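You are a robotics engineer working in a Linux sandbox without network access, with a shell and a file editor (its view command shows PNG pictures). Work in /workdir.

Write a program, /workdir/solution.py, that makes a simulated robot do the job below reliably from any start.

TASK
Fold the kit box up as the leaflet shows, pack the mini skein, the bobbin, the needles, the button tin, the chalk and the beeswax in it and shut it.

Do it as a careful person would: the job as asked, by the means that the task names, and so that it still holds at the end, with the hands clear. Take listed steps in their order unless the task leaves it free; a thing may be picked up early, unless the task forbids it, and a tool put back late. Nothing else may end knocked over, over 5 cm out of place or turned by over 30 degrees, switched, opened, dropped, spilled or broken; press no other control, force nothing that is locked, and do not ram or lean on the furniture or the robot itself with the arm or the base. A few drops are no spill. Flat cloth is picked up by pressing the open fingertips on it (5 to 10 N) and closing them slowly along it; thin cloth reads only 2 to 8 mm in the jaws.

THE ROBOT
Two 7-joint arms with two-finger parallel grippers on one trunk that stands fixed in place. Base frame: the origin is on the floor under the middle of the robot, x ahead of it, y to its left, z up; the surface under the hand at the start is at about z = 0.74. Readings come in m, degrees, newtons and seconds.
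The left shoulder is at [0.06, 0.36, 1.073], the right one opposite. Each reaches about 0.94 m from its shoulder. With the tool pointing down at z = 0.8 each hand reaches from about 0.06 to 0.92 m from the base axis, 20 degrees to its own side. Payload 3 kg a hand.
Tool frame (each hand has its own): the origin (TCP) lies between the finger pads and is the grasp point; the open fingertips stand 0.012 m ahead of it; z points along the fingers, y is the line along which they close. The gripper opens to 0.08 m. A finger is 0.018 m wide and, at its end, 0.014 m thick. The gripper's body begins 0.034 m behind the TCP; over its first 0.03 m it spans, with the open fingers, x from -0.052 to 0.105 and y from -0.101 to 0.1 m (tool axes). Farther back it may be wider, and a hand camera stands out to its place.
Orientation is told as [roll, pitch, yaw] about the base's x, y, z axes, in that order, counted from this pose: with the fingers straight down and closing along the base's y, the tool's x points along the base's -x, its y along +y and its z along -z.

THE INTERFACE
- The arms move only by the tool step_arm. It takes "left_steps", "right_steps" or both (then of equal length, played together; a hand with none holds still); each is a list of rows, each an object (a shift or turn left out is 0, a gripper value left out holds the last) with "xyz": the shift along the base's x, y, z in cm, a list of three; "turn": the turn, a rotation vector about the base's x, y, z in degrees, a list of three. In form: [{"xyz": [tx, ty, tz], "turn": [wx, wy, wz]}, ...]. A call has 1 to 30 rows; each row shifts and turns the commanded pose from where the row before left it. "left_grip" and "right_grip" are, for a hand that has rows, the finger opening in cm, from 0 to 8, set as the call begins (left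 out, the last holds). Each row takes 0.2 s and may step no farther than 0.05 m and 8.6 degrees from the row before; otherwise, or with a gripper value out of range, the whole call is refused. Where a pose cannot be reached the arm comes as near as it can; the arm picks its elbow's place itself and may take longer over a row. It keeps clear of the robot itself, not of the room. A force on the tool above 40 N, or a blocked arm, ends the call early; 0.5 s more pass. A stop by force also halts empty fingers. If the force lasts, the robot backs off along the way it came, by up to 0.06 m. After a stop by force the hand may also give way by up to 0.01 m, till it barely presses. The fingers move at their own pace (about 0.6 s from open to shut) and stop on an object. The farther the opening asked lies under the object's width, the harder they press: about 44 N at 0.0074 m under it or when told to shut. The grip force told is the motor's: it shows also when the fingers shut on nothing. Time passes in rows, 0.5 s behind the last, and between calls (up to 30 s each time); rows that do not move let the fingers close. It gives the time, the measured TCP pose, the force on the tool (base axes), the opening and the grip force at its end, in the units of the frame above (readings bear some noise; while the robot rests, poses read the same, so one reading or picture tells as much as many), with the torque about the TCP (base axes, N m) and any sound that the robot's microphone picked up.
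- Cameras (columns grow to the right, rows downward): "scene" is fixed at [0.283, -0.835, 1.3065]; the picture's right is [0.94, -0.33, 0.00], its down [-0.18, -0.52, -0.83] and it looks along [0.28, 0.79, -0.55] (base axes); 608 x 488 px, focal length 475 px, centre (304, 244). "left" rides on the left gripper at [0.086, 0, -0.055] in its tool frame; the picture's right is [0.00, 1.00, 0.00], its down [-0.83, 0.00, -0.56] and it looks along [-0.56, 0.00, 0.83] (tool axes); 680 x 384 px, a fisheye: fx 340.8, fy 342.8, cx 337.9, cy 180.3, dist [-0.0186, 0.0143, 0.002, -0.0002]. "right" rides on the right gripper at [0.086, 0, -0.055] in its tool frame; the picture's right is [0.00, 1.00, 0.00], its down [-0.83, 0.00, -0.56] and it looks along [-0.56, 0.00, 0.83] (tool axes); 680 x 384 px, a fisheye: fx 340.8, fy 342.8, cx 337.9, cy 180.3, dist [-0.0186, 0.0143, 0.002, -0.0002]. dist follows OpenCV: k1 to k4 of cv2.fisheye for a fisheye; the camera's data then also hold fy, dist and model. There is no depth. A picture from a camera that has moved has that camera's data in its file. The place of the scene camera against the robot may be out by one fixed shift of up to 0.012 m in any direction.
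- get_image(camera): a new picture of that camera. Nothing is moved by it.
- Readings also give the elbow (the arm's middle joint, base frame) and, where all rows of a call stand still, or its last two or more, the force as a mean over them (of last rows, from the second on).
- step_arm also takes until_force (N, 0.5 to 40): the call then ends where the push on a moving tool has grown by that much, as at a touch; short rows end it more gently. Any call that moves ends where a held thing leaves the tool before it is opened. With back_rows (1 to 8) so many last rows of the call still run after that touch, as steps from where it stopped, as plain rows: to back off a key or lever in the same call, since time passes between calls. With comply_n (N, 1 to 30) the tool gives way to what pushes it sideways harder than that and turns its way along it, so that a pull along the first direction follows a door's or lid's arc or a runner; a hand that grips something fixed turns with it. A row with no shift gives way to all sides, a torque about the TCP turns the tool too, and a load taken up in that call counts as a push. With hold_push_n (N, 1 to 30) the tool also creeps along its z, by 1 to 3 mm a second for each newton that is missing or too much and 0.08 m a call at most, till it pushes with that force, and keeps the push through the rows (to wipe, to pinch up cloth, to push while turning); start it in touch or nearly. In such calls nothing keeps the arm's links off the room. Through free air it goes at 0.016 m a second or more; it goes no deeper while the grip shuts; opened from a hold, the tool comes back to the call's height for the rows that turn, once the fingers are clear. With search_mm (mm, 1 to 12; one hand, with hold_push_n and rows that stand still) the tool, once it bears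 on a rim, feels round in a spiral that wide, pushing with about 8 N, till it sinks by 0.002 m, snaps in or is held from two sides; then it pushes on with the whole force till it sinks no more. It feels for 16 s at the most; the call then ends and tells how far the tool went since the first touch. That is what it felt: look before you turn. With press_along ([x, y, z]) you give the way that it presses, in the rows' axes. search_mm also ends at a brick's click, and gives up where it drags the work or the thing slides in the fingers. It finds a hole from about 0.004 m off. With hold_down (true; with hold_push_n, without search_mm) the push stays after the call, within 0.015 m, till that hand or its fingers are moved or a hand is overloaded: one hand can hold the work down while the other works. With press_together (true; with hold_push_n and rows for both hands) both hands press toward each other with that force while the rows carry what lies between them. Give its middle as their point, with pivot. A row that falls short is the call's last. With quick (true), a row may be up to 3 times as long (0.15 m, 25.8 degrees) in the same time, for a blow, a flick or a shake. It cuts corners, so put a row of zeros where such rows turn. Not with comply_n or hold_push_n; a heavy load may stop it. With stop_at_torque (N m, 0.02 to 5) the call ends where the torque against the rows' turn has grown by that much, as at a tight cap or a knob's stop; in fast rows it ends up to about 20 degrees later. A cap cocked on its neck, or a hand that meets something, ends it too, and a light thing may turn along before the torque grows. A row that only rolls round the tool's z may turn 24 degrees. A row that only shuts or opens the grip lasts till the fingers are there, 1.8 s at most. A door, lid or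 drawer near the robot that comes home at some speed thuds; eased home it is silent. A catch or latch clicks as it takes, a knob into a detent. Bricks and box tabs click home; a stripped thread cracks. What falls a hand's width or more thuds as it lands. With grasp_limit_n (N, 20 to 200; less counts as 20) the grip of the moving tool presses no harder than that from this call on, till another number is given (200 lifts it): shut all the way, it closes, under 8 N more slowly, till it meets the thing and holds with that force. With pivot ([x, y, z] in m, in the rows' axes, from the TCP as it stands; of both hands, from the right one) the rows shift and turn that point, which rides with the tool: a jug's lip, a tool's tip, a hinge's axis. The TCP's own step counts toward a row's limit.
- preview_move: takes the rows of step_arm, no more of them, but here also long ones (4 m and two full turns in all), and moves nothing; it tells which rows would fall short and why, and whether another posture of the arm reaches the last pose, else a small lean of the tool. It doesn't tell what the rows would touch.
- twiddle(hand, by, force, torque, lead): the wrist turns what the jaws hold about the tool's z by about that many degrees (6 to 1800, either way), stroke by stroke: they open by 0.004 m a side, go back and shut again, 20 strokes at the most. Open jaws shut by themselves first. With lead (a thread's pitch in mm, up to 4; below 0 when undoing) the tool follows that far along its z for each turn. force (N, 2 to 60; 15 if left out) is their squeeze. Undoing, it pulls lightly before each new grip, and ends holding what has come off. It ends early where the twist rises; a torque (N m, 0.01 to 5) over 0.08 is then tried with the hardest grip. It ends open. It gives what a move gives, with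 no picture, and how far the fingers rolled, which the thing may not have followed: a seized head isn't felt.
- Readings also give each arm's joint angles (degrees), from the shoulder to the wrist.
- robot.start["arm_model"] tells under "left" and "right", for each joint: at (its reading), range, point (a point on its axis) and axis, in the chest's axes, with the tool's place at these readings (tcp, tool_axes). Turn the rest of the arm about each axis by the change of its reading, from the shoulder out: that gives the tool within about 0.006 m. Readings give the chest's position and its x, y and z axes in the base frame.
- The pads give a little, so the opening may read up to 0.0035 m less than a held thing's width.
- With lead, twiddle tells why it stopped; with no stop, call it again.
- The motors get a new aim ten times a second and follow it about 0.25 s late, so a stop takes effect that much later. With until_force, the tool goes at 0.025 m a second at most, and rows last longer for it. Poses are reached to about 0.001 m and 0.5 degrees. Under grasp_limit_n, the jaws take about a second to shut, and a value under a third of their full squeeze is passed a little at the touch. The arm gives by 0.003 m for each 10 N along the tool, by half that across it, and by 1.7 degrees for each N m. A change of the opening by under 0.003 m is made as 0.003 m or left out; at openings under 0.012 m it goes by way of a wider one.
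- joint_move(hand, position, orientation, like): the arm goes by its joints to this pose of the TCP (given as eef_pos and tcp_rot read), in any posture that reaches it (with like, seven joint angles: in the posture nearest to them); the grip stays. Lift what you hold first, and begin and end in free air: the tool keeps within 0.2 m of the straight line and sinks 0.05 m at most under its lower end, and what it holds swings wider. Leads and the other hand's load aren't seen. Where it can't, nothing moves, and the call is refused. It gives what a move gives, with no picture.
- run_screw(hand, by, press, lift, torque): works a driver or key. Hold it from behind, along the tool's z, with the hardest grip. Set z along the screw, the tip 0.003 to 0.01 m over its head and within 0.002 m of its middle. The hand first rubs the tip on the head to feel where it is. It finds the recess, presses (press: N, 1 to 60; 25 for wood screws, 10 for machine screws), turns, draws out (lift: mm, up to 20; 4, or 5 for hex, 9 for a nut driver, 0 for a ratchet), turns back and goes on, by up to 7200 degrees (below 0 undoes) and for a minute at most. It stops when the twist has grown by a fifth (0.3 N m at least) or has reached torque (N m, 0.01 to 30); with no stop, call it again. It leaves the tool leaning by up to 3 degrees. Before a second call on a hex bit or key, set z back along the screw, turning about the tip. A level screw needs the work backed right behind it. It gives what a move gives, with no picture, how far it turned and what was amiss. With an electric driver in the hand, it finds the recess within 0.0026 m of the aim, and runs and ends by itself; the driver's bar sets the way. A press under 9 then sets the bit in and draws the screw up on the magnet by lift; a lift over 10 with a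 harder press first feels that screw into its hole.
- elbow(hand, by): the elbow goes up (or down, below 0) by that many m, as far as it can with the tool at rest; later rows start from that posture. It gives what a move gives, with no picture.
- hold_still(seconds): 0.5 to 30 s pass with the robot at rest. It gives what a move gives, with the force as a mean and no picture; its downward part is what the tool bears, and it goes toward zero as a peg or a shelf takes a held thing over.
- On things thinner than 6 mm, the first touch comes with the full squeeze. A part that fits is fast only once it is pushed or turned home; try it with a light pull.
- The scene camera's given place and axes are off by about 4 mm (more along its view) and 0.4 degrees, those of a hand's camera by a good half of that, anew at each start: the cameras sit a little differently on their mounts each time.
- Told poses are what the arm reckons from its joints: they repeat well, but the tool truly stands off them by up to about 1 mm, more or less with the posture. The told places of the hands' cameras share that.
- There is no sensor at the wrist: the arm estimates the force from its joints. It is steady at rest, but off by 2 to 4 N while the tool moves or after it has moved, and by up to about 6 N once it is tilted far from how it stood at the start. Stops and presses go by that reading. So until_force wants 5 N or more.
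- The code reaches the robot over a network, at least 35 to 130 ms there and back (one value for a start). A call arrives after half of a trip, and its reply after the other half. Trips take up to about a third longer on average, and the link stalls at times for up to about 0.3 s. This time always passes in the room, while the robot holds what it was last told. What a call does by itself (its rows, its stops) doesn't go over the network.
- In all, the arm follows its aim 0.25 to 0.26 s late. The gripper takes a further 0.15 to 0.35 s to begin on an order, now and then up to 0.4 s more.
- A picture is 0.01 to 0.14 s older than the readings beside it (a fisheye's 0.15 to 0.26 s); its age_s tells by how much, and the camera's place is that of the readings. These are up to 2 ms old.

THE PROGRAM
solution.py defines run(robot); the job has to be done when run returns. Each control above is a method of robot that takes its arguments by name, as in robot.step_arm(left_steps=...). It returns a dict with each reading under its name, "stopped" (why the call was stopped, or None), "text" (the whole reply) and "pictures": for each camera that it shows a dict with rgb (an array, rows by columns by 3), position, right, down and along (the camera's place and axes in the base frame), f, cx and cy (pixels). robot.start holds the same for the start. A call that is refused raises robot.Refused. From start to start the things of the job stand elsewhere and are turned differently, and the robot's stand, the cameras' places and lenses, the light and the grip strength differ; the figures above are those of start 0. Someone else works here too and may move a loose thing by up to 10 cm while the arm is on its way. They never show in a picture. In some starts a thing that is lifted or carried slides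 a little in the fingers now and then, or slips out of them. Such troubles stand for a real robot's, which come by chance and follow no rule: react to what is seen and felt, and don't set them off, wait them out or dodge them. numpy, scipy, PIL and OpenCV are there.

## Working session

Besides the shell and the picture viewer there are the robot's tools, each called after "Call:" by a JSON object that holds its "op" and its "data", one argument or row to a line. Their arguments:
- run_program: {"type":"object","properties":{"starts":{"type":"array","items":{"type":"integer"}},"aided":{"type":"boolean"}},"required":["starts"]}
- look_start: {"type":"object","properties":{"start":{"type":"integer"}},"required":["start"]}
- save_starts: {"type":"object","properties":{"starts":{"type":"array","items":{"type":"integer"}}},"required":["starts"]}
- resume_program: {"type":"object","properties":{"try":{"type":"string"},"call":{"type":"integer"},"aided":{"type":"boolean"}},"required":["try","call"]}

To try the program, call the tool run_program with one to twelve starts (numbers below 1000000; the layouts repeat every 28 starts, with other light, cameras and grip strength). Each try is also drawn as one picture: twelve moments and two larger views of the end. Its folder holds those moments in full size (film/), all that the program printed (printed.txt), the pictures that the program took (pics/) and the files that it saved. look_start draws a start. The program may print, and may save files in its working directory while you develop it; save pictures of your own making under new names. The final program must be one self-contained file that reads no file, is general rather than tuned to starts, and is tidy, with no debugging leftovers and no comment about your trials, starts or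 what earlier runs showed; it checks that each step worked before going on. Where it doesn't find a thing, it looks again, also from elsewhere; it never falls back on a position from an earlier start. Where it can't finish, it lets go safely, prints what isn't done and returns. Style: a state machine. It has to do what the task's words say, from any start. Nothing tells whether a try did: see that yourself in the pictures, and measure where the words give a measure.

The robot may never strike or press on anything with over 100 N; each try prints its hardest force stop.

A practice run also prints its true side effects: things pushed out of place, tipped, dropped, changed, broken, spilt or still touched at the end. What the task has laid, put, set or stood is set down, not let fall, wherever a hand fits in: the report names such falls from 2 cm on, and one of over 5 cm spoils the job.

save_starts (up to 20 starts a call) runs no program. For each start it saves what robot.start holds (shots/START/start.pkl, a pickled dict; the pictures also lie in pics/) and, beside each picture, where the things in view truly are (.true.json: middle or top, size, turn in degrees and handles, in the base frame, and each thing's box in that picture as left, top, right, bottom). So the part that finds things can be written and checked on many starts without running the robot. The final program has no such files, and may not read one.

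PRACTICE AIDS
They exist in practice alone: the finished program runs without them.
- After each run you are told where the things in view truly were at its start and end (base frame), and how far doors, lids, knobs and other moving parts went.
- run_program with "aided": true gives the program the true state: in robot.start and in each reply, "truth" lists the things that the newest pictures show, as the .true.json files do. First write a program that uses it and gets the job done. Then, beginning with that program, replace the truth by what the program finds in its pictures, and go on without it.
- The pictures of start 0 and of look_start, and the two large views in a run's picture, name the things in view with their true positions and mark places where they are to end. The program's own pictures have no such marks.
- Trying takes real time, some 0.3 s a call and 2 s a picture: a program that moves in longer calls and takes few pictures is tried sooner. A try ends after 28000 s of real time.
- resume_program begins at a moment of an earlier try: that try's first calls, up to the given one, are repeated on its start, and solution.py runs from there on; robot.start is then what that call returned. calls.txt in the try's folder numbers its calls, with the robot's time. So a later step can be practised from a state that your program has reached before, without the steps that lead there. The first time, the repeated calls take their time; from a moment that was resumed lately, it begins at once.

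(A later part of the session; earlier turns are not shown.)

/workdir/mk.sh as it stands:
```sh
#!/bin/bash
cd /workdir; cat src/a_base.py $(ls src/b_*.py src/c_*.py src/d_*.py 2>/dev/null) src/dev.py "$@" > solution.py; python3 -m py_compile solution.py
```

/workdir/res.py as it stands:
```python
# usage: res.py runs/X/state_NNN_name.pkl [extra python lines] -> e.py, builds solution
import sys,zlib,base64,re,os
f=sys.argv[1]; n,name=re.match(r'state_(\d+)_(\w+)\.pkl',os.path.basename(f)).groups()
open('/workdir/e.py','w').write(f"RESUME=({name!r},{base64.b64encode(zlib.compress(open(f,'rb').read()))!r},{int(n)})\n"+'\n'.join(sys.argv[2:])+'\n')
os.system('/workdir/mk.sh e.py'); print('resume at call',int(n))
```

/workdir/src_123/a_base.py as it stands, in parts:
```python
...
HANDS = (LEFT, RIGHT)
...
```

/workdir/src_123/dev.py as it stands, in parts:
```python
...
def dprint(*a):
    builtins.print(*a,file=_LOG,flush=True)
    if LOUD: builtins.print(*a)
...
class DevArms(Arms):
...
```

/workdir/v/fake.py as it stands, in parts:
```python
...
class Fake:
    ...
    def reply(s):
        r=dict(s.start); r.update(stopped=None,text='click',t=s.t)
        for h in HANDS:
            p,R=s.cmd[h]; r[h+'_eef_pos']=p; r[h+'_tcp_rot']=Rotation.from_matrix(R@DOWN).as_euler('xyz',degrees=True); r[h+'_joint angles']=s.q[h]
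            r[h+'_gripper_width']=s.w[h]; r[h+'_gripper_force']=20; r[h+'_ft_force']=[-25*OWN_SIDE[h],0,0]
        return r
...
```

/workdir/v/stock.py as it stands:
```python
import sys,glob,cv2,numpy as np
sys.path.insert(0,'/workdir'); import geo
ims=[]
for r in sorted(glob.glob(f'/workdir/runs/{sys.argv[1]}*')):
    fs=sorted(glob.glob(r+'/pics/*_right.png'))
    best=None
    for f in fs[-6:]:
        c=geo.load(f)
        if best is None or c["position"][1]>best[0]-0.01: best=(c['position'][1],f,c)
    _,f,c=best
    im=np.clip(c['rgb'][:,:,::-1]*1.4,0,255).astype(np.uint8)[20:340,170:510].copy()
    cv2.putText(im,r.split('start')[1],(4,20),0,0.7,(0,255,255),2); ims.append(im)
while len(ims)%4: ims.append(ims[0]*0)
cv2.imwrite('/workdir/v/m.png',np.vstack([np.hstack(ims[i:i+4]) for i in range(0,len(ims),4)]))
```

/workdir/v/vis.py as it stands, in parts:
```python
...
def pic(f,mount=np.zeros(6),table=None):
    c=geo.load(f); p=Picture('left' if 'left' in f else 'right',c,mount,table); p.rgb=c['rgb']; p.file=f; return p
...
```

View /workdir/runs/123_start212/film.png

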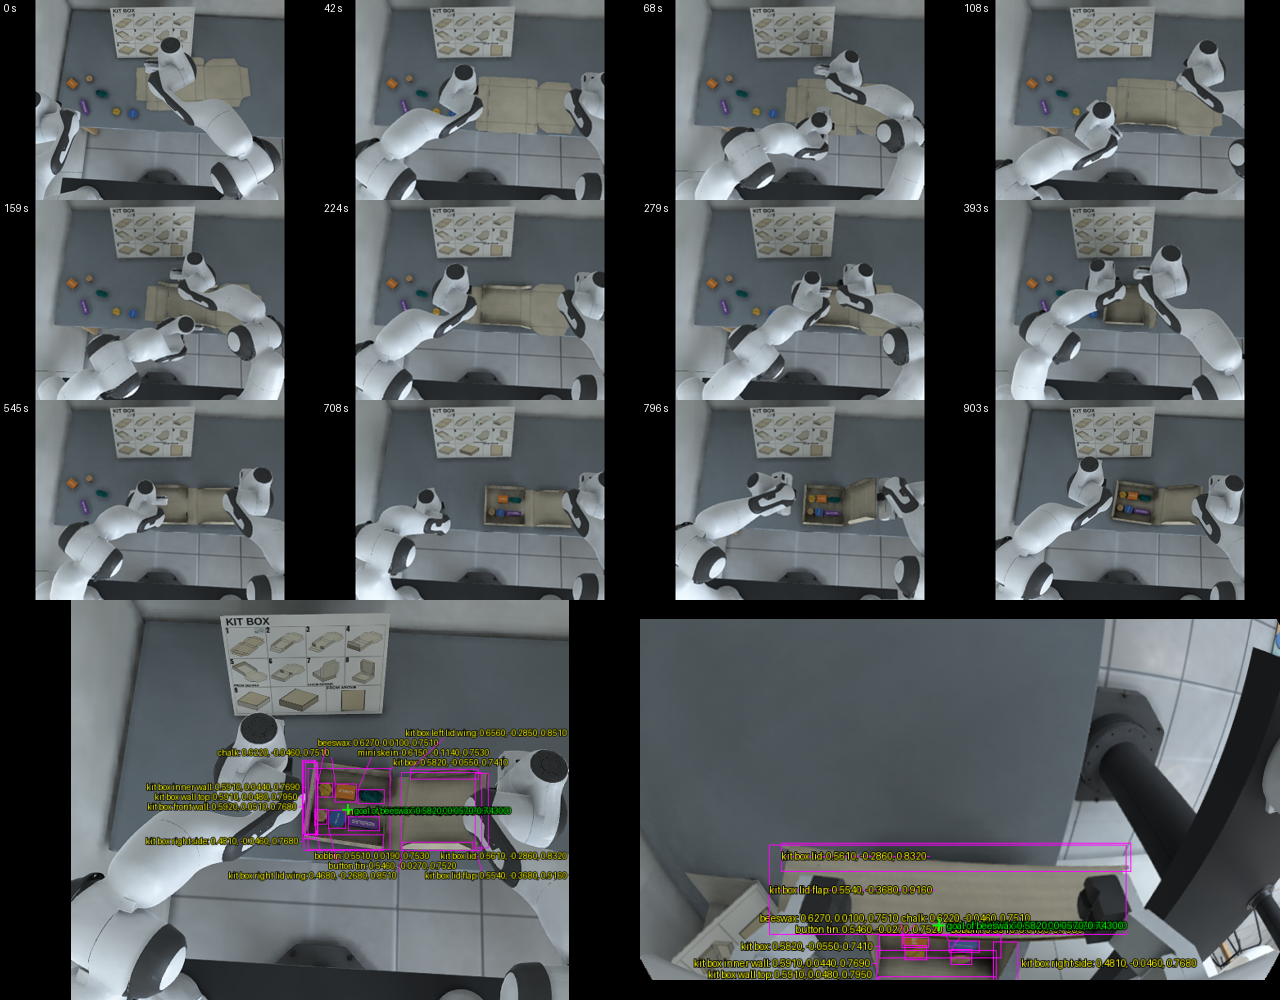

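```bash
cd /workdir; sed -n '225,492p' runs/123_start212/calls.txt | sed 's/ s step_arm//; s/ s joint_move/J/; s/ s get_image/P/; s/ s hold_still/H/; s/ /:/' | tr '\n' ' '; python3 v/stock.py 123_start2
```

```text
225:426.6 226:428.4 227:429.9 228:432.1 229:433.2 230:437.8 231:440.2 232:442.2 233:444.9J 234:447.6J 235:449.1 236:450.1 237:450.1P 238:450.2P 239:453.5J 240:455.6 241:458.4 242:460.1 243:461.7 244:463.9 245:466.8 246:469.8 247:472.7 248:475.1 249:476.6 250:478.7 251:481.4J 252:482.6 253:483.6J 254:486.3J 255:487.9 256:488.8 257:488.9P 258:488.9P 259:492.6J 260:495.5 261:499.0 262:500.9 263:502.4 264:504.6 265:511.5 266:515.6 267:517.8 268:520.7 269:523.9 270:526.9 271:529.2 272:530.5 273:533.3 274:536.1J 275:537.9J 276:538.9 277:538.9P 278:539.0P 279:542.8 280:544.7 281:546.3 282:548.6 283:551.6J 284:552.8J 285:554.5 286:554.6P 287:554.6P 288:556.6J 289:557.7 290:557.8P 291:559.0 292:560.4 293:561.9 294:564.6 295:567.4 296:569.0J 297:569.9 298:570.0P 299:571.9 300:574.0 301:575.5 302:577.8 303:580.2J 304:581.2 305:582.8 306:582.9P 307:584.1 308:585.4 309:586.9 310:589.7 311:593.0 312:594.4J 313:595.4 314:595.4P 315:596.7 316:598.8 317:600.3 318:602.7 319:606.3J 320:608.0 321:608.1P 322:609.3 323:610.6 324:612.1 325:614.9 326:618.4 327:621.4J 328:623.1 329:623.2P 330:625.1 331:627.2 332:628.7 333:631.2 334:634.1J 335:635.7 336:635.8P 337:637.0 338:638.3 339:639.9 340:642.8 341:645.1 342:645.9J 343:646.9 344:646.9P 345:648.4 346:650.5 347:652.0 348:654.4 349:658.9J 350:660.2 351:661.8 352:661.8P 353:663.1 354:664.9 355:667.2 356:671.1 357:672.4 358:673.6 359:675.0J 360:676.2 361:678.1 362:678.2P 363:679.4 364:680.7 365:682.2 366:685.0 367:688.3 368:691.8J 369:692.7 370:692.8P 371:694.3 372:696.4 373:697.9 374:700.0 375:702.4J 376:704.0 377:704.0P 378:705.2 379:706.6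 380:708.1 381:710.6 382:713.5 383:714.7J 384:715.6 385:715.7P 386:717.1 387:720.0 388:721.5 389:723.7 390:725.1J 391:726.6 392:726.6P 393:726.7P 394:729.2 395:729.3P 396:729.4P 397:731.5J 398:733.2 399:734.2 400:734.2P 401:734.3P 402:738.3 403:740.3 404:744.8 405:755.4H 406:757.9 407:762.7 408:764.2 409:764.3P 410:764.4P 411:767.8 412:773.4 413:776.0 414:778.0 415:780.0 416:781.7 417:783.6J 418:785.2J 419:786.8 420:787.7 421:787.8P 422:787.9P 423:790.9 424:793.9 425:795.9 426:797.7J 427:799.5J 428:801.3 429:802.2 430:802.3P 431:802.4P 432:805.4 433:808.4 434:810.4 435:812.2J 436:814.1J 437:815.8 438:816.8 439:816.8P 440:816.9P 441:819.9 442:822.9 443:824.7 444:826.5J 445:828.4J 446:830.1 447:831.1 448:831.2P 449:831.2P 450:834.3 451:837.3 452:839.2 453:841.1J 454:843.0J 455:844.8 456:845.7 457:845.8P 458:845.8P 459:848.9 460:851.8 461:853.8 462:855.6J 463:857.5J 464:859.3 465:860.2 466:860.3P 467:860.4P 468:863.4 469:866.4 470:868.4 471:870.2J 472:872.2J 473:873.7 474:874.7 475:874.7P 476:874.8P 477:877.8 478:880.8 479:882.8 480:884.6J 481:886.7J 482:888.4 483:889.4 484:889.4P 485:889.5P 486:892.6 487:895.5 488:897.5 489:899.3J 490:901.3J 491:903.1 
```

```bash
cd /workdir && python3 v/mkstate.py 123_start212 407 shut 0.6 -0.11 0 "{'near wall':90,'far wall':90,'near front ear':90,'far front ear':90,'near back ear':90,'far back ear':90,'front wall':90,'wall top':87,'inner wall':92,'back wall':28,'flap':48,'near wing':96,'far wing':96}" L
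cat > /tmp/x2.py <<'E'
_m=DevArms.move
def move(s,paths,*a,**k):
    n=max(len(p) for p in paths.values())
    if n<9: return _m(s,paths,*a,**k)
    for i in range(0,n,3):
        _m(s,{h:p[min(i,len(p)-1):i+3] for h,p in paths.items()},*a,tag=sys._getframe(1).f_code.co_name[:8],**k)
        dprint('      q',s.reply['right_joint angles'],s.reply['right_elbow'])
DevArms.move=move
_b=back_off
def back_off(a): a.pic('scene'); a.pic('left'); a.pic('right'); _b(a)
MAXSET=2
E
python3 res.py runs/123_start212/state_407_shut.pkl "$(cat /tmp/x2.py)"
```

```text
{'x': 0.7017215161957475, 'y': -0.05924083674467068, 'yaw': 4.211522130338455, 'origin': array([ 0.7017, -0.0592,  0.74  ]), 'axes': array([[ 0.9973, -0.0734,  0.    ],
       [ 0.0734,  0.9973,  0.    ],
       [ 0.    ,  0.    ,  1.    ]])} 0.9819067501739736
['needles', 'mini skein', 'beeswax', 'bobbin', 'button tin', 'chalk']
0.4340000000000003 0.8480000000000006
/workdir/runs/123_start212/state_407_shut.pkl
resume at call 407
```

Call:
{"op": "resume_program", "data": {
  "try": "123_start212",
  "call": 407,
  "aided": true
}}

```text
start 212: the program ran to its end; ended at 815 s after 41 calls; force stops 0; side effects: none; picture: runs/124_start212/film.png
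truly, at the start (base frame, m): kit box middle [0.701, -0.059, 0.741], turned -176.0 degrees; mini skein middle [0.614, 0.342, 0.75], turned -15.0 degrees; kit box inside top [0.701, -0.061, 0.743], turned -176.0 degrees; bobbin middle [0.695, 0.419, 0.75], turned -69.0 degrees; needles middle [0.535, 0.427, 0.748], turned -66.0 degrees; button tin middle [0.511, 0.162, 0.749], turned 176.0 degrees; chalk middle [0.663, 0.513, 0.748], turned 145.0 degrees; beeswax middle [0.519, 0.253, 0.748], turned 81.0 degrees; kit box right side middle [0.573, -0.069, 0.741], turned to 0.0 degrees (shut 90.0, open 0.0); kit box front wall middle [0.691, 0.074, 0.741], turned to -0.0 degrees (shut 90.0, open 0.0); kit box right front ear middle [0.563, 0.063, 0.741], turned to -0.0 degrees (shut 90.0, open 0.0); kit box wall top middle [0.689, 0.103, 0.741], turned to -0.0 degrees (shut 90.0, open 0.0); kit box inner wall middle [0.687, 0.133, 0.741], turned to 0.0 degrees (shut 90.0, open 0.0); kit box left side middle [0.829, -0.05, 0.741], turned to 0.0 degrees (shut 90.0, open 0.0); kit box back wall middle [0.711, -0.192, 0.741], turned to -0.0 degrees (shut 90.0, open 0.0); kit box right back ear middle [0.584, -0.201, 0.741], turned to 0.0 degrees (shut 90.0, open 0.0)
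truly, at the end (base frame, m): kit box wall top middle [0.567, -0.007, 0.795], turned to 84.9 degrees (shut 90.0, open 0.0); kit box front wall middle [0.567, -0.004, 0.768], turned to 89.5 degrees (shut 90.0, open 0.0); kit box inner wall middle [0.567, -0.011, 0.769], turned to 94.3 degrees (shut 90.0, open 0.0); kit box lid flap middle [0.567, -0.016, 0.766], turned to 85.9 degrees (shut 90.0, open 0.0); kit box lid middle [0.567, -0.118, 0.791], turned to 93.9 degrees (shut 90.0, open 0.0); kit box left side middle [0.668, -0.11, 0.768], turned to 89.8 degrees (shut 90.0, open 0.0); kit box right lid wing middle [0.472, -0.115, 0.77], turned to 96.2 degrees (shut 90.0, open 0.0); kit box right side middle [0.465, -0.111, 0.768], turned to 89.8 degrees (shut 90.0, open 0.0); kit box back wall middle [0.567, -0.218, 0.768], turned to 87.7 degrees (shut 90.0, open 0.0); kit box leaflet middle [0.944, 0.077, 0.873], turned -86.0 degrees; drilled block middle [0.595, -0.835, 0.752], turned -90.0 degrees
truly, parts that move: kit box right side turns from 90 (shut) to 0 (open) degrees: 0 at the start, 0 to 147 on the way, 89.8 at the end; kit box front wall turns from 90 (shut) to 0 (open) degrees: -0 at the start, -0 to 90.8 on the way, 89.5 at the end; kit box right front ear turns from 90 (shut) to 0 (open) degrees: -0 at the start, -26.3 to 156.8 on the way, 89.6 at the end; kit box wall top turns from 90 (shut) to 0 (open) degrees: -0 at the start, -0 to 98.1 on the way, 84.9 at the end; kit box inner wall turns from 90 (shut) to 0 (open) degrees: 0 at the start, 0 to 109.4 on the way, 94.3 at the end; kit box left side turns from 90 (shut) to 0 (open) degrees: 0 at the start, 0 to 147.9 on the way, 89.8 at the end; kit box back wall turns from 90 (shut) to 0 (open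) degrees: -0 at the start, -0.8 to 90.5 on the way, 87.7 at the end; kit box right back ear turns from 90 (shut) to 0 (open) degrees: 0 at the start, -26.7 to 159.6 on the way, 89.5 at the end
The box is folded, packed and shut.
END  | -1,0 y0 FL=86 LID=94 LW=97 RW=96 WT=85 FW=90 IW=94 LFE=90 RFE=90 BW=88 LBE=90 RBE=90 LS=90 RS=90
```

```bash
cd /workdir && cut -c1-230 runs/124*/log.txt; ls runs/124*/pics | grep png | tr '\n' ' '
```

```text
=== shut #407
756s #408 travel L 0,200,200 F2,0,-0 s-0 | -32,-4 y0 FL=48 LID=5 LW=97 RW=96 WT=85 FW=90 IW=94 LFE=90
757s #409 travel R 0,-340,200 F1,0,-1 w50.1g0 s-0 | -32,-4 y0 
759s #410 go_home L 0,200,200 F2,0,-0 s-0 R -0,-340,200 F1,-0,-1 s-0 | -32,-4 y0 
   == track 0.6s #412 (0.569,-0.115,0.1) q=0.99 err 1.2,-0.9,0.1 RS=90 LS=91 RFE=90 LFE=90/90 RBE=90 LBE=90 FW=86/90 WT=87/85 IW=92/94 BW=31 LID=4/5 RW=96/96 LW=99/97 FL=14/48
761s #413 travel L 0,200,200 F2,-0,-1 s0 | -1,1 y-0 
762s #414 travel R 0,-340,200 F0,-0,0 s0 | -1,1 y-0 
762s #415 go_home L 0,200,200 F1,0,-2 s0 R 0,-340,200 F1,-0,-0 s0 | -1,1 y-0 
   == track 0.2s #417 (0.569,-0.115,0.1) q=1.00 err 0.6,-1.1,0.1 RS=91 LS=90 RFE=90 LFE=90/90 RBE=90 LBE=90 FW=85/90 WT=87/85 IW=92/94 BW=30 LID=5/5 RW=99/96 LW=97/97 FL=47/48
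766s #418 sweep_lid_ R -0,-323,110 F-1,1,-1 s-0 L 0,116,40 F3,1,-0 s20 | -1,0 y-0 FL=50 LID=6 RFE=90
768s #419 sweep_li R -0,-251,188 F0,0,-0 s-1 | -1,0 y-0 FL=48 LID=8
      q [-14.4, 9.3, 3.4, 129.1, 41.3, 57.2, -129.0] [0.1891, -0.3881, 1.3721]
769s #420 sweep_li R 0,-159,231 F-0,1,0 s-0 | -1,0 y-0 LID=12
      q [-8.7, 3.3, 8.3, 131.0, 43.6, 55.3, -119.2] [0.16, -0.363, 1.3838]
772s #421 sweep_li R 1,-118,49 F-5,-3,18 s-6 | -1,1 y-0 BW=86 LBE=90 RBE=91
      q [-6.6, 27.5, 13.5, 128.5, 57.1, 35.4, -135.8] [0.278, -0.3659, 1.316]
774s #422 tuck_fla R 1,-118,49 F-1,0,7 s-6 | -1,1 y-0 
      q [-4.2, 26.8, 12.5, 129.1, 54.4, 32.8, -132.2] [0.2751, -0.3582, 1.3189]
775s #423 tuck_fla R 0,-117,37 F0,-1,-0 s-5 | -1,0 y-0 BW=90
      q [0.2, 27.5, 10.4, 129.6, 49.9, 27.9, -126.6] [0.2781, -0.3448, 1.3161]
776s #424 tuck_fla R 1,-118,35 F-0,-2,2 s-3 | -1,1 y-0 
      q [4.8, 27.2, 7.1, 130.2, 43.8, 25.0, -119.4] [0.2759, -0.3309, 1.3171]
777s #425 tuck_fla R 1,-118,33 F0,-3,1 s-1 | -1,1 y-0 
      q [10.9, 27.2, 2.4, 130.5, 36.5, 23.3, -110.7] [0.2731, -0.3161, 1.316]
778s #426 tuck_fla R 1,-117,30 F-1,-1,2 s1 | -1,1 y-0 
      q [17.0, 27.6, -2.5, 130.8, 29.8, 21.8, -103.0] [0.2711, -0.299, 1.315]
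780s #427 tuck_fla R 1,-118,27 F1,-2,2 s4 | -1,1 y-0 
      q [24.4, 28.3, -8.9, 130.6, 22.3, 21.8, -94.0] [0.2671, -0.2799, 1.313]
780s #428 tuck_fla R 1,-117,25 F0,-1,0 s6 | -1,1 y-0 
      q [29.0, 29.2, -12.8, 130.2, 17.8, 22.0, -89.0] [0.2651, -0.2672, 1.3099]
783s #429 tuck_flap L -1,135,122 F2,-0,-1 s4 R 1,-123,24 F-0,1,3 s12 | -2,4 y-0 LID=68
784s #430 tuck_fla L 0,122,103 F1,2,-0 s5 | -2,4 y-0 FL=62
      q [40.8, 31.7, -23.5, 128.7, 7.0, 25.6, -76.4] [0.256, -0.2342, 1.3021]
786s #431 tuck_fla L -0,113,99 F3,4,-2 s5 | -2,4 y-0 FL=78
      q [40.7, 31.6, -23.4, 128.8, 7.1, 25.5, -76.5] [0.256, -0.2349, 1.3028]
787s #432 tuck_fla L 0,106,100 F2,5,-1 s5 | -2,4 y-0 FL=91 BW=89
      q [41.9, 31.8, -24.5, 128.8, 8.9, 25.5, -77.9] [0.254, -0.232, 1.302]
788s #433 tuck_fla L -0,100,98 F2,6,-1 s4 | -2,4 y-0 FL=102
      q [41.9, 31.8, -24.5, 128.8, 8.9, 25.5, -77.9] [0.254, -0.232, 1.302]
789s #434 tuck_fla L -0,95,99 F2,6,-2 s4 | -2,4 y-0 FL=110
      q [41.8, 31.8, -24.5, 128.8, 8.9, 25.5, -77.9] [0.254, -0.232, 1.302]
790s #435 tuck_fla L 0,97,90 F3,4,-0 s4 R 1,-125,26 F-2,-3,3 s15 | -2,4 y-0 FL=112 BW=90
      q [45.1, 32.5, -27.3, 128.3, 6.2, 26.9, -74.5] [0.2499, -0.2231, 1.3]
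791s #436 tuck_fla L -0,99,80 F3,2,-1 s5 R 1,-126,27 F-1,-1,4 s16 | -2,4 y-0 FL=110 BW=89
      q [47.9, 33.4, -29.7, 127.9, 3.7, 28.1, -71.6] [0.2468, -0.214, 1.297]
792s #437 tuck_fla L 0,101,70 F3,3,-1 s5 R 1,-127,29 F-2,-2,4 s18 | -2,4 y-0 FL=109
      q [50.9, 34.5, -32.2, 127.1, 1.2, 29.8, -68.5] [0.2429, -0.2041, 1.2939]
794s #438 tuck_fla L -0,103,66 F2,4,-2 s5 R 1,-129,30 F-2,-2,4 s19 | -2,4 y-0 FL=106
      q [53.1, 35.5, -33.9, 126.4, -0.8, 31.6, -66.3] [0.241, -0.196, 1.2911]
795s #439 tuck_fla L -0,103,65 F2,4,-4 s5 R 1,-130,32 F-2,-3,8 s21 | -2,4 y-0 FL=107
      q [55.4, 36.4, -35.8, 125.8, -2.7, 33.1, -64.1] [0.237, -0.189, 1.288]
796s #440 tuck_fla L -0,103,65 F2,5,-4 s5 R 1,-130,33 F-2,-4,8 s21 | -2,4 y-0 FL=108
      q [55.8, 36.7, -36.1, 125.5, -3.1, 33.9, -63.6] [0.2359, -0.187, 1.287]
798s #441 tuck_flap L 0,201,200 F1,-1,-3 s-1 | -2,4 y-0 LID=89 BW=87 RBE=90 LS=90 RS=90
799s #442 press_lid_ R 1,-132,32 F1,-2,1 s24 | -2,4 y-0 LID=94 BW=88
810s #443 press_lid_ L -0,201,200 F1,-1,-2 s-1 R 1,-132,32 F2,-2,1 s24 | -2,4 y-0 
812s #444 press_lid_ R 1,-148,47 F0,1,-2 s24 | -2,4 y-0 
814s #445 press_lid_ R 0,-340,200 F-1,2,-0 s5 | -2,4 y-0 FL=86
=== shut #445
815s #446 go_home L 0,201,200 F2,1,-1 s-1 R -0,-341,200 F-0,2,-1 s5 | -2,4 y-0 
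   == track 0.5s #448 (0.568,-0.111,-0.0) q=1.00 err 0.7,-0.3,-0.0 RS=91/90 LS=90/90 RFE=90/90 LFE=90/90 RBE=90/90 LBE=90/90 FW=86/90 WT=87/85 IW=92/94 BW=86/88 LID=90/94 RW=99/96 LW=97/97 FL=88/86
*** The box is folded, packed and shut.
*** END  | -1,0 y0 FL=86 LID=94 LW=97 RW=96 WT=85 FW=90 IW=94 LFE=90 RFE=90 BW=88 LBE=90 RBE=90 LS=90 RS=90
462_left.png 463_right.png 467_left.png 468_right.png 499_left.png 500_right.png 
```

View /workdir/v/m.png

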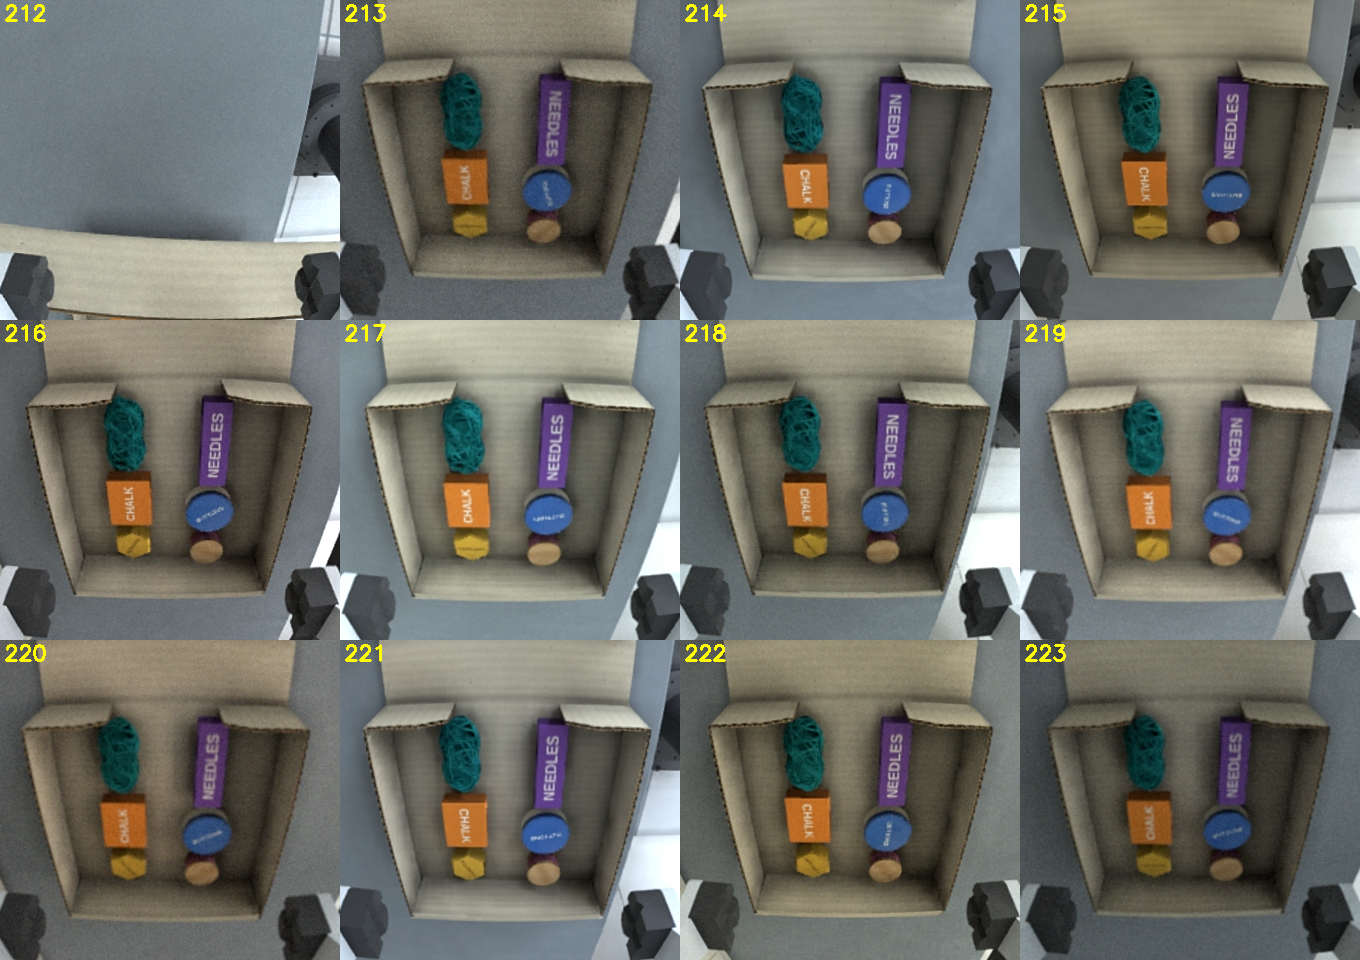

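```bash
cd /workdir && python3 v/mkstate.py 123_start212 419 shut 0.569 -0.112 0 "{'near wall':90,'far wall':90,'near front ear':90,'far front ear':90,'near back ear':90,'far back ear':90,'front wall':90,'wall top':87,'inner wall':92,'back wall':50,'lid':40,'flap':45,'near wing':96,'far wing':96}" L >/dev/null
cat > /tmp/x3.py <<'E'
_l=DevArms.log
def log(s,hs=HANDS,tag=''):
    _l(s,hs,tag or 'x'); dprint('      q',s.reply['right_joint angles'],s.reply['right_elbow'])
DevArms.log=log
_b=back_off
def back_off(a): a.pic('scene'); a.pic('left'); _b(a)
MAXSET=1
E
python3 res.py runs/123_start212/state_419_shut.pkl "$(cat /tmp/x3.py)"
```

```text
resume at call 419
```

Call:
{"op": "resume_program", "data": {
  "try": "123_start212",
  "call": 419,
  "aided": true
}}

```text
start 212: the program crashed; ended at 797 s after 9 calls; force stops 1, the hardest at 44 N; side effects: kit front is still touched; kit back is still touched; picture: runs/125_start212/film.png
truly, at the start (base frame, m): kit box middle [0.701, -0.059, 0.741], turned -176.0 degrees; mini skein middle [0.614, 0.342, 0.75], turned -15.0 degrees; kit box inside top [0.701, -0.061, 0.743], turned -176.0 degrees; bobbin middle [0.695, 0.419, 0.75], turned -69.0 degrees; needles middle [0.535, 0.427, 0.748], turned -66.0 degrees; button tin middle [0.511, 0.162, 0.749], turned 176.0 degrees; chalk middle [0.663, 0.513, 0.748], turned 145.0 degrees; beeswax middle [0.519, 0.253, 0.748], turned 81.0 degrees; kit box right side middle [0.573, -0.069, 0.741], turned to 0.0 degrees (shut 90.0, open 0.0); kit box front wall middle [0.691, 0.074, 0.741], turned to -0.0 degrees (shut 90.0, open 0.0); kit box right front ear middle [0.563, 0.063, 0.741], turned to -0.0 degrees (shut 90.0, open 0.0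); kit box wall top middle [0.689, 0.103, 0.741], turned to -0.0 degrees (shut 90.0, open 0.0); kit box inner wall middle [0.687, 0.133, 0.741], turned to 0.0 degrees (shut 90.0, open 0.0); kit box left side middle [0.829, -0.05, 0.741], turned to 0.0 degrees (shut 90.0, open 0.0); kit box back wall middle [0.711, -0.192, 0.741], turned to -0.0 degrees (shut 90.0, open 0.0); kit box right back ear middle [0.584, -0.201, 0.741], turned to 0.0 degrees (shut 90.0, open 0.0)
truly, at the end (base frame, m): kit box middle [0.571, -0.119, 0.742], turned -179.0 degrees; kit box inside top [0.571, -0.121, 0.743], turned -179.0 degrees; bobbin middle [0.531, -0.05, 0.754], turned -70.0 degrees; needles middle [0.533, -0.171, 0.751], turned 1.0 degrees; button tin middle [0.532, -0.098, 0.752], turned 173.0 degrees; chalk middle [0.608, -0.106, 0.752], turned 1.0 degrees; beeswax middle [0.606, -0.051, 0.752], turned 62.0 degrees; kit box wall top middle [0.568, -0.016, 0.795], turned to 84.9 degrees (shut 90.0, open 0.0); kit box front wall middle [0.568, -0.013, 0.768], turned to 89.7 degrees (shut 90.0, open 0.0); kit box inner wall middle [0.568, -0.02, 0.769], turned to 94.3 degrees (shut 90.0, open 0.0); kit box back wall middle [0.573, -0.229, 0.768], turned to 83.3 degrees (shut 90.0, open 0.0); kit box lid middle [0.572, -0.191, 0.887], turned to 30.8 degrees (shut 90.0, open 0.0); kit box right lid wing middle [0.477, -0.172, 0.882], turned to 96.4 degrees (shut 90.0, open 0.0); kit box left lid wing middle [0.666, -0.168, 0.882], turned to 96.8 degrees (shut 90.0, open 0.0); kit box left side middle [0.672, -0.117, 0.768], turned to 89.8 degrees (shut 90.0, open 0.0); kit box right side middle [0.469, -0.121, 0.768], turned to 89.8 degrees (shut 90.0, open 0.0)
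truly, parts that move: kit box right side turns from 90 (shut) to 0 (open) degrees: 0 at the start, 0 to 89.8 on the way, 89.8 at the end; kit box front wall turns from 90 (shut) to 0 (open) degrees: -0 at the start, -0 to 89.8 on the way, 89.7 at the end; kit box right front ear turns from 90 (shut) to 0 (open) degrees: -0 at the start, -0 to 89.6 on the way, 89.6 at the end; kit box wall top turns from 90 (shut) to 0 (open) degrees: -0 at the start, -0 to 84.9 on the way, 84.9 at the end; kit box inner wall turns from 90 (shut) to 0 (open) degrees: 0 at the start, 0 to 94.3 on the way, 94.3 at the end; kit box left side turns from 90 (shut) to 0 (open) degrees: 0 at the start, 0 to 89.8 on the way, 89.8 at the end; kit box back wall turns from 90 (shut) to 0 (open) degrees: -0 at the start, -0 to 90.5 on the way, 83.3 at the end; kit box right back ear turns from 90 (shut) to 0 (open) degrees: 0 at the start, 0 to 91.1 on the way, 91 at the end
Setback while trying to shut the lid: stopped in row 11 (right hand): the force on the tool passed its limit at 44 N (the readings are from after the stop); the commanded pose is now the measured one
Traceback (most recent call last):
  File "solution.py", line 1563, in run
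    state = state()
  File "solution.py", line 1873, in g
    try: return f(j)
                ~^^^
  File "solution.py", line 1773, in shut
    tuck_flap(self.arms)
    ~~~~~~~~~^^^^^^^^^^^
  File "solution.py", line 1396, in tuck_flap
    arms.move({RIGHT: [back_finger(90, *place) for place in np.linspace((-0.012, 35), (-0.03, 0), 20)]})
    ~~~~~~~~~^^^^^^^^^^^^^^^^^^^^^^^^^^^^^^^^^^^^^^^^^^^^^^^^^^^^^^^^^^^^^^^^^^^^^^^^^^^^^^^^^^^^^^^^^^^
  File "solution.py", line 1825, in move
    try: super().move(paths,*a,**k)
         ~~~~~~~~~~~~^^^^^^^^^^^^^^
  File "solution.py", line 275, in move
    raise Setback(reply["stopped"] or f"the {short[0]} hand fell short")
<run_path>.Setback: stopped in row 11 (right hand): the force on the tool passed its limit at 44 N (the readings are from after the stop); the commanded pose is now the measured one

During handling of the above exception, another exception occurred:

Traceback (most recent call last):
  File "solution.py", line 1883, in run
    load(j,pickle.loads(zlib.decompress(base64.b64decode(RESUME[1])))); j.arms.n=RESUME[2]; j.run(getattr(j,RESUME[0]))
                                                                                            ~~~~~^^^^^^^^^^^^^^^^^^^^^^
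  File "solution.py", line 1566, in run
    self.recover()
    ~~~~~~~~~~~~^^
  File "solution.py", line 1576, in recover
    return back_off(self.arms)
  File "solution.py", line 1893, in back_off
    def back_off(a): a.pic('scene'); a.pic('left'); _b(a)
                                                    ~~^^^
  File "solution.py", line 732, in back_off
    poses = {hand: arms.pose(hand) for hand in HANDS}
                   ~~~~~~~~~^^^^^^
  File "solution.py", line 223, in pose
    return self.tip_pose(self.tcp(hand))
                         ~~~~~~~~^^^^^^
  File "solution.py", line 215, in tcp
    rotation = turn("xyz", self.reply[hand + "_tcp_rot"]) @ DOWN
                           ~~~~~~~~~~^^^^^^^^^^^^^^^^^^^
KeyError: 'left_tcp_rot'
```

```bash
cd /workdir; cut -c1-260 runs/125*/log.txt; ls runs/125*/pics | grep png | tr '\n' ' '
```

```text
=== shut #419
783s #420 x L 0,200,199 F2,-1,-1 s0 R 0,-340,200 F-0,1,0 s0 | -1,-7 y0 FL=48 LID=27 WT=85 FW=90 IW=94 LW=97 RW=96 LFE=90
      q [-9.2, 4.3, -1.0, 132.4, 0.1, 43.3, -100.5] [0.164, -0.3782, 1.3821]
   == track 0.5s #422 (0.569,-0.120,0.0) q=0.99 err 0.7,-0.9,0.0 RS=90 LS=90 RFE=90 LFE=90/90 RBE=90 LBE=90 FW=86/90 WT=87/85 IW=92/94 BW=42/42 LID=23/27 RW=97/96 LW=99/97 FL=45/48
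786s #423 x R -0,-337,42 F1,1,1 s-1 L 0,116,39 F3,-0,-1 s20 | -2,-1 y-0 BW=42 LS=90 RS=90
      q [-21.2, 30.8, 1.6, 121.1, 43.4, 50.5, -144.6] [0.2782, -0.4421, 1.302]
789s #424 x R 1,-178,42 F0,0,0 s-5 | -2,-1 y-0 LID=34 BW=47 LBE=90 RBE=91
      q [-12.3, 27.9, 11.5, 128.5, 53.0, 38.4, -138.4] [0.2779, -0.391, 1.3141]
794s #425 x R 1,-119,49 F-5,-3,18 s-7 | -1,1 y-0 LID=30 BW=83
      q [-9.0, 27.6, 15.2, 128.8, 56.0, 35.1, -135.4] [0.278, -0.3719, 1.316]
796s #426 x R 3,-120,52 F1,2,-0 w5.9g5 s-3 STOP stopped in row 11 (right hand): the force on the tool passed its limit at 44 N ( | 0,1 y-0 LID=31 BW=84
      q [3.7, 24.7, 7.2, 131.0, 39.9, 26.4, -116.4] [0.266, -0.336, 1.326]
*** Setback while trying to shut the lid: stopped in row 11 (right hand): the force on the tool passed its limit at 44 N (the readings are from after the stop); the commanded pose is now the measured one
   pic scene  | 0,1 y-0 FL=48 LID=31 WT=85 FW=90 IW=94 LW=97 RW=96 LFE=90 BW=84 LS=90 RS=90 LBE=90 RBE=91
   pic left  | 0,1 y-0 FL=48 LID=31 WT=85 FW=90 IW=94 LW=97 RW=96 LFE=90 BW=83 LS=90 RS=90 LBE=90 RBE=91
474_left.png 475_right.png 481_scene.png 482_left.png 
```

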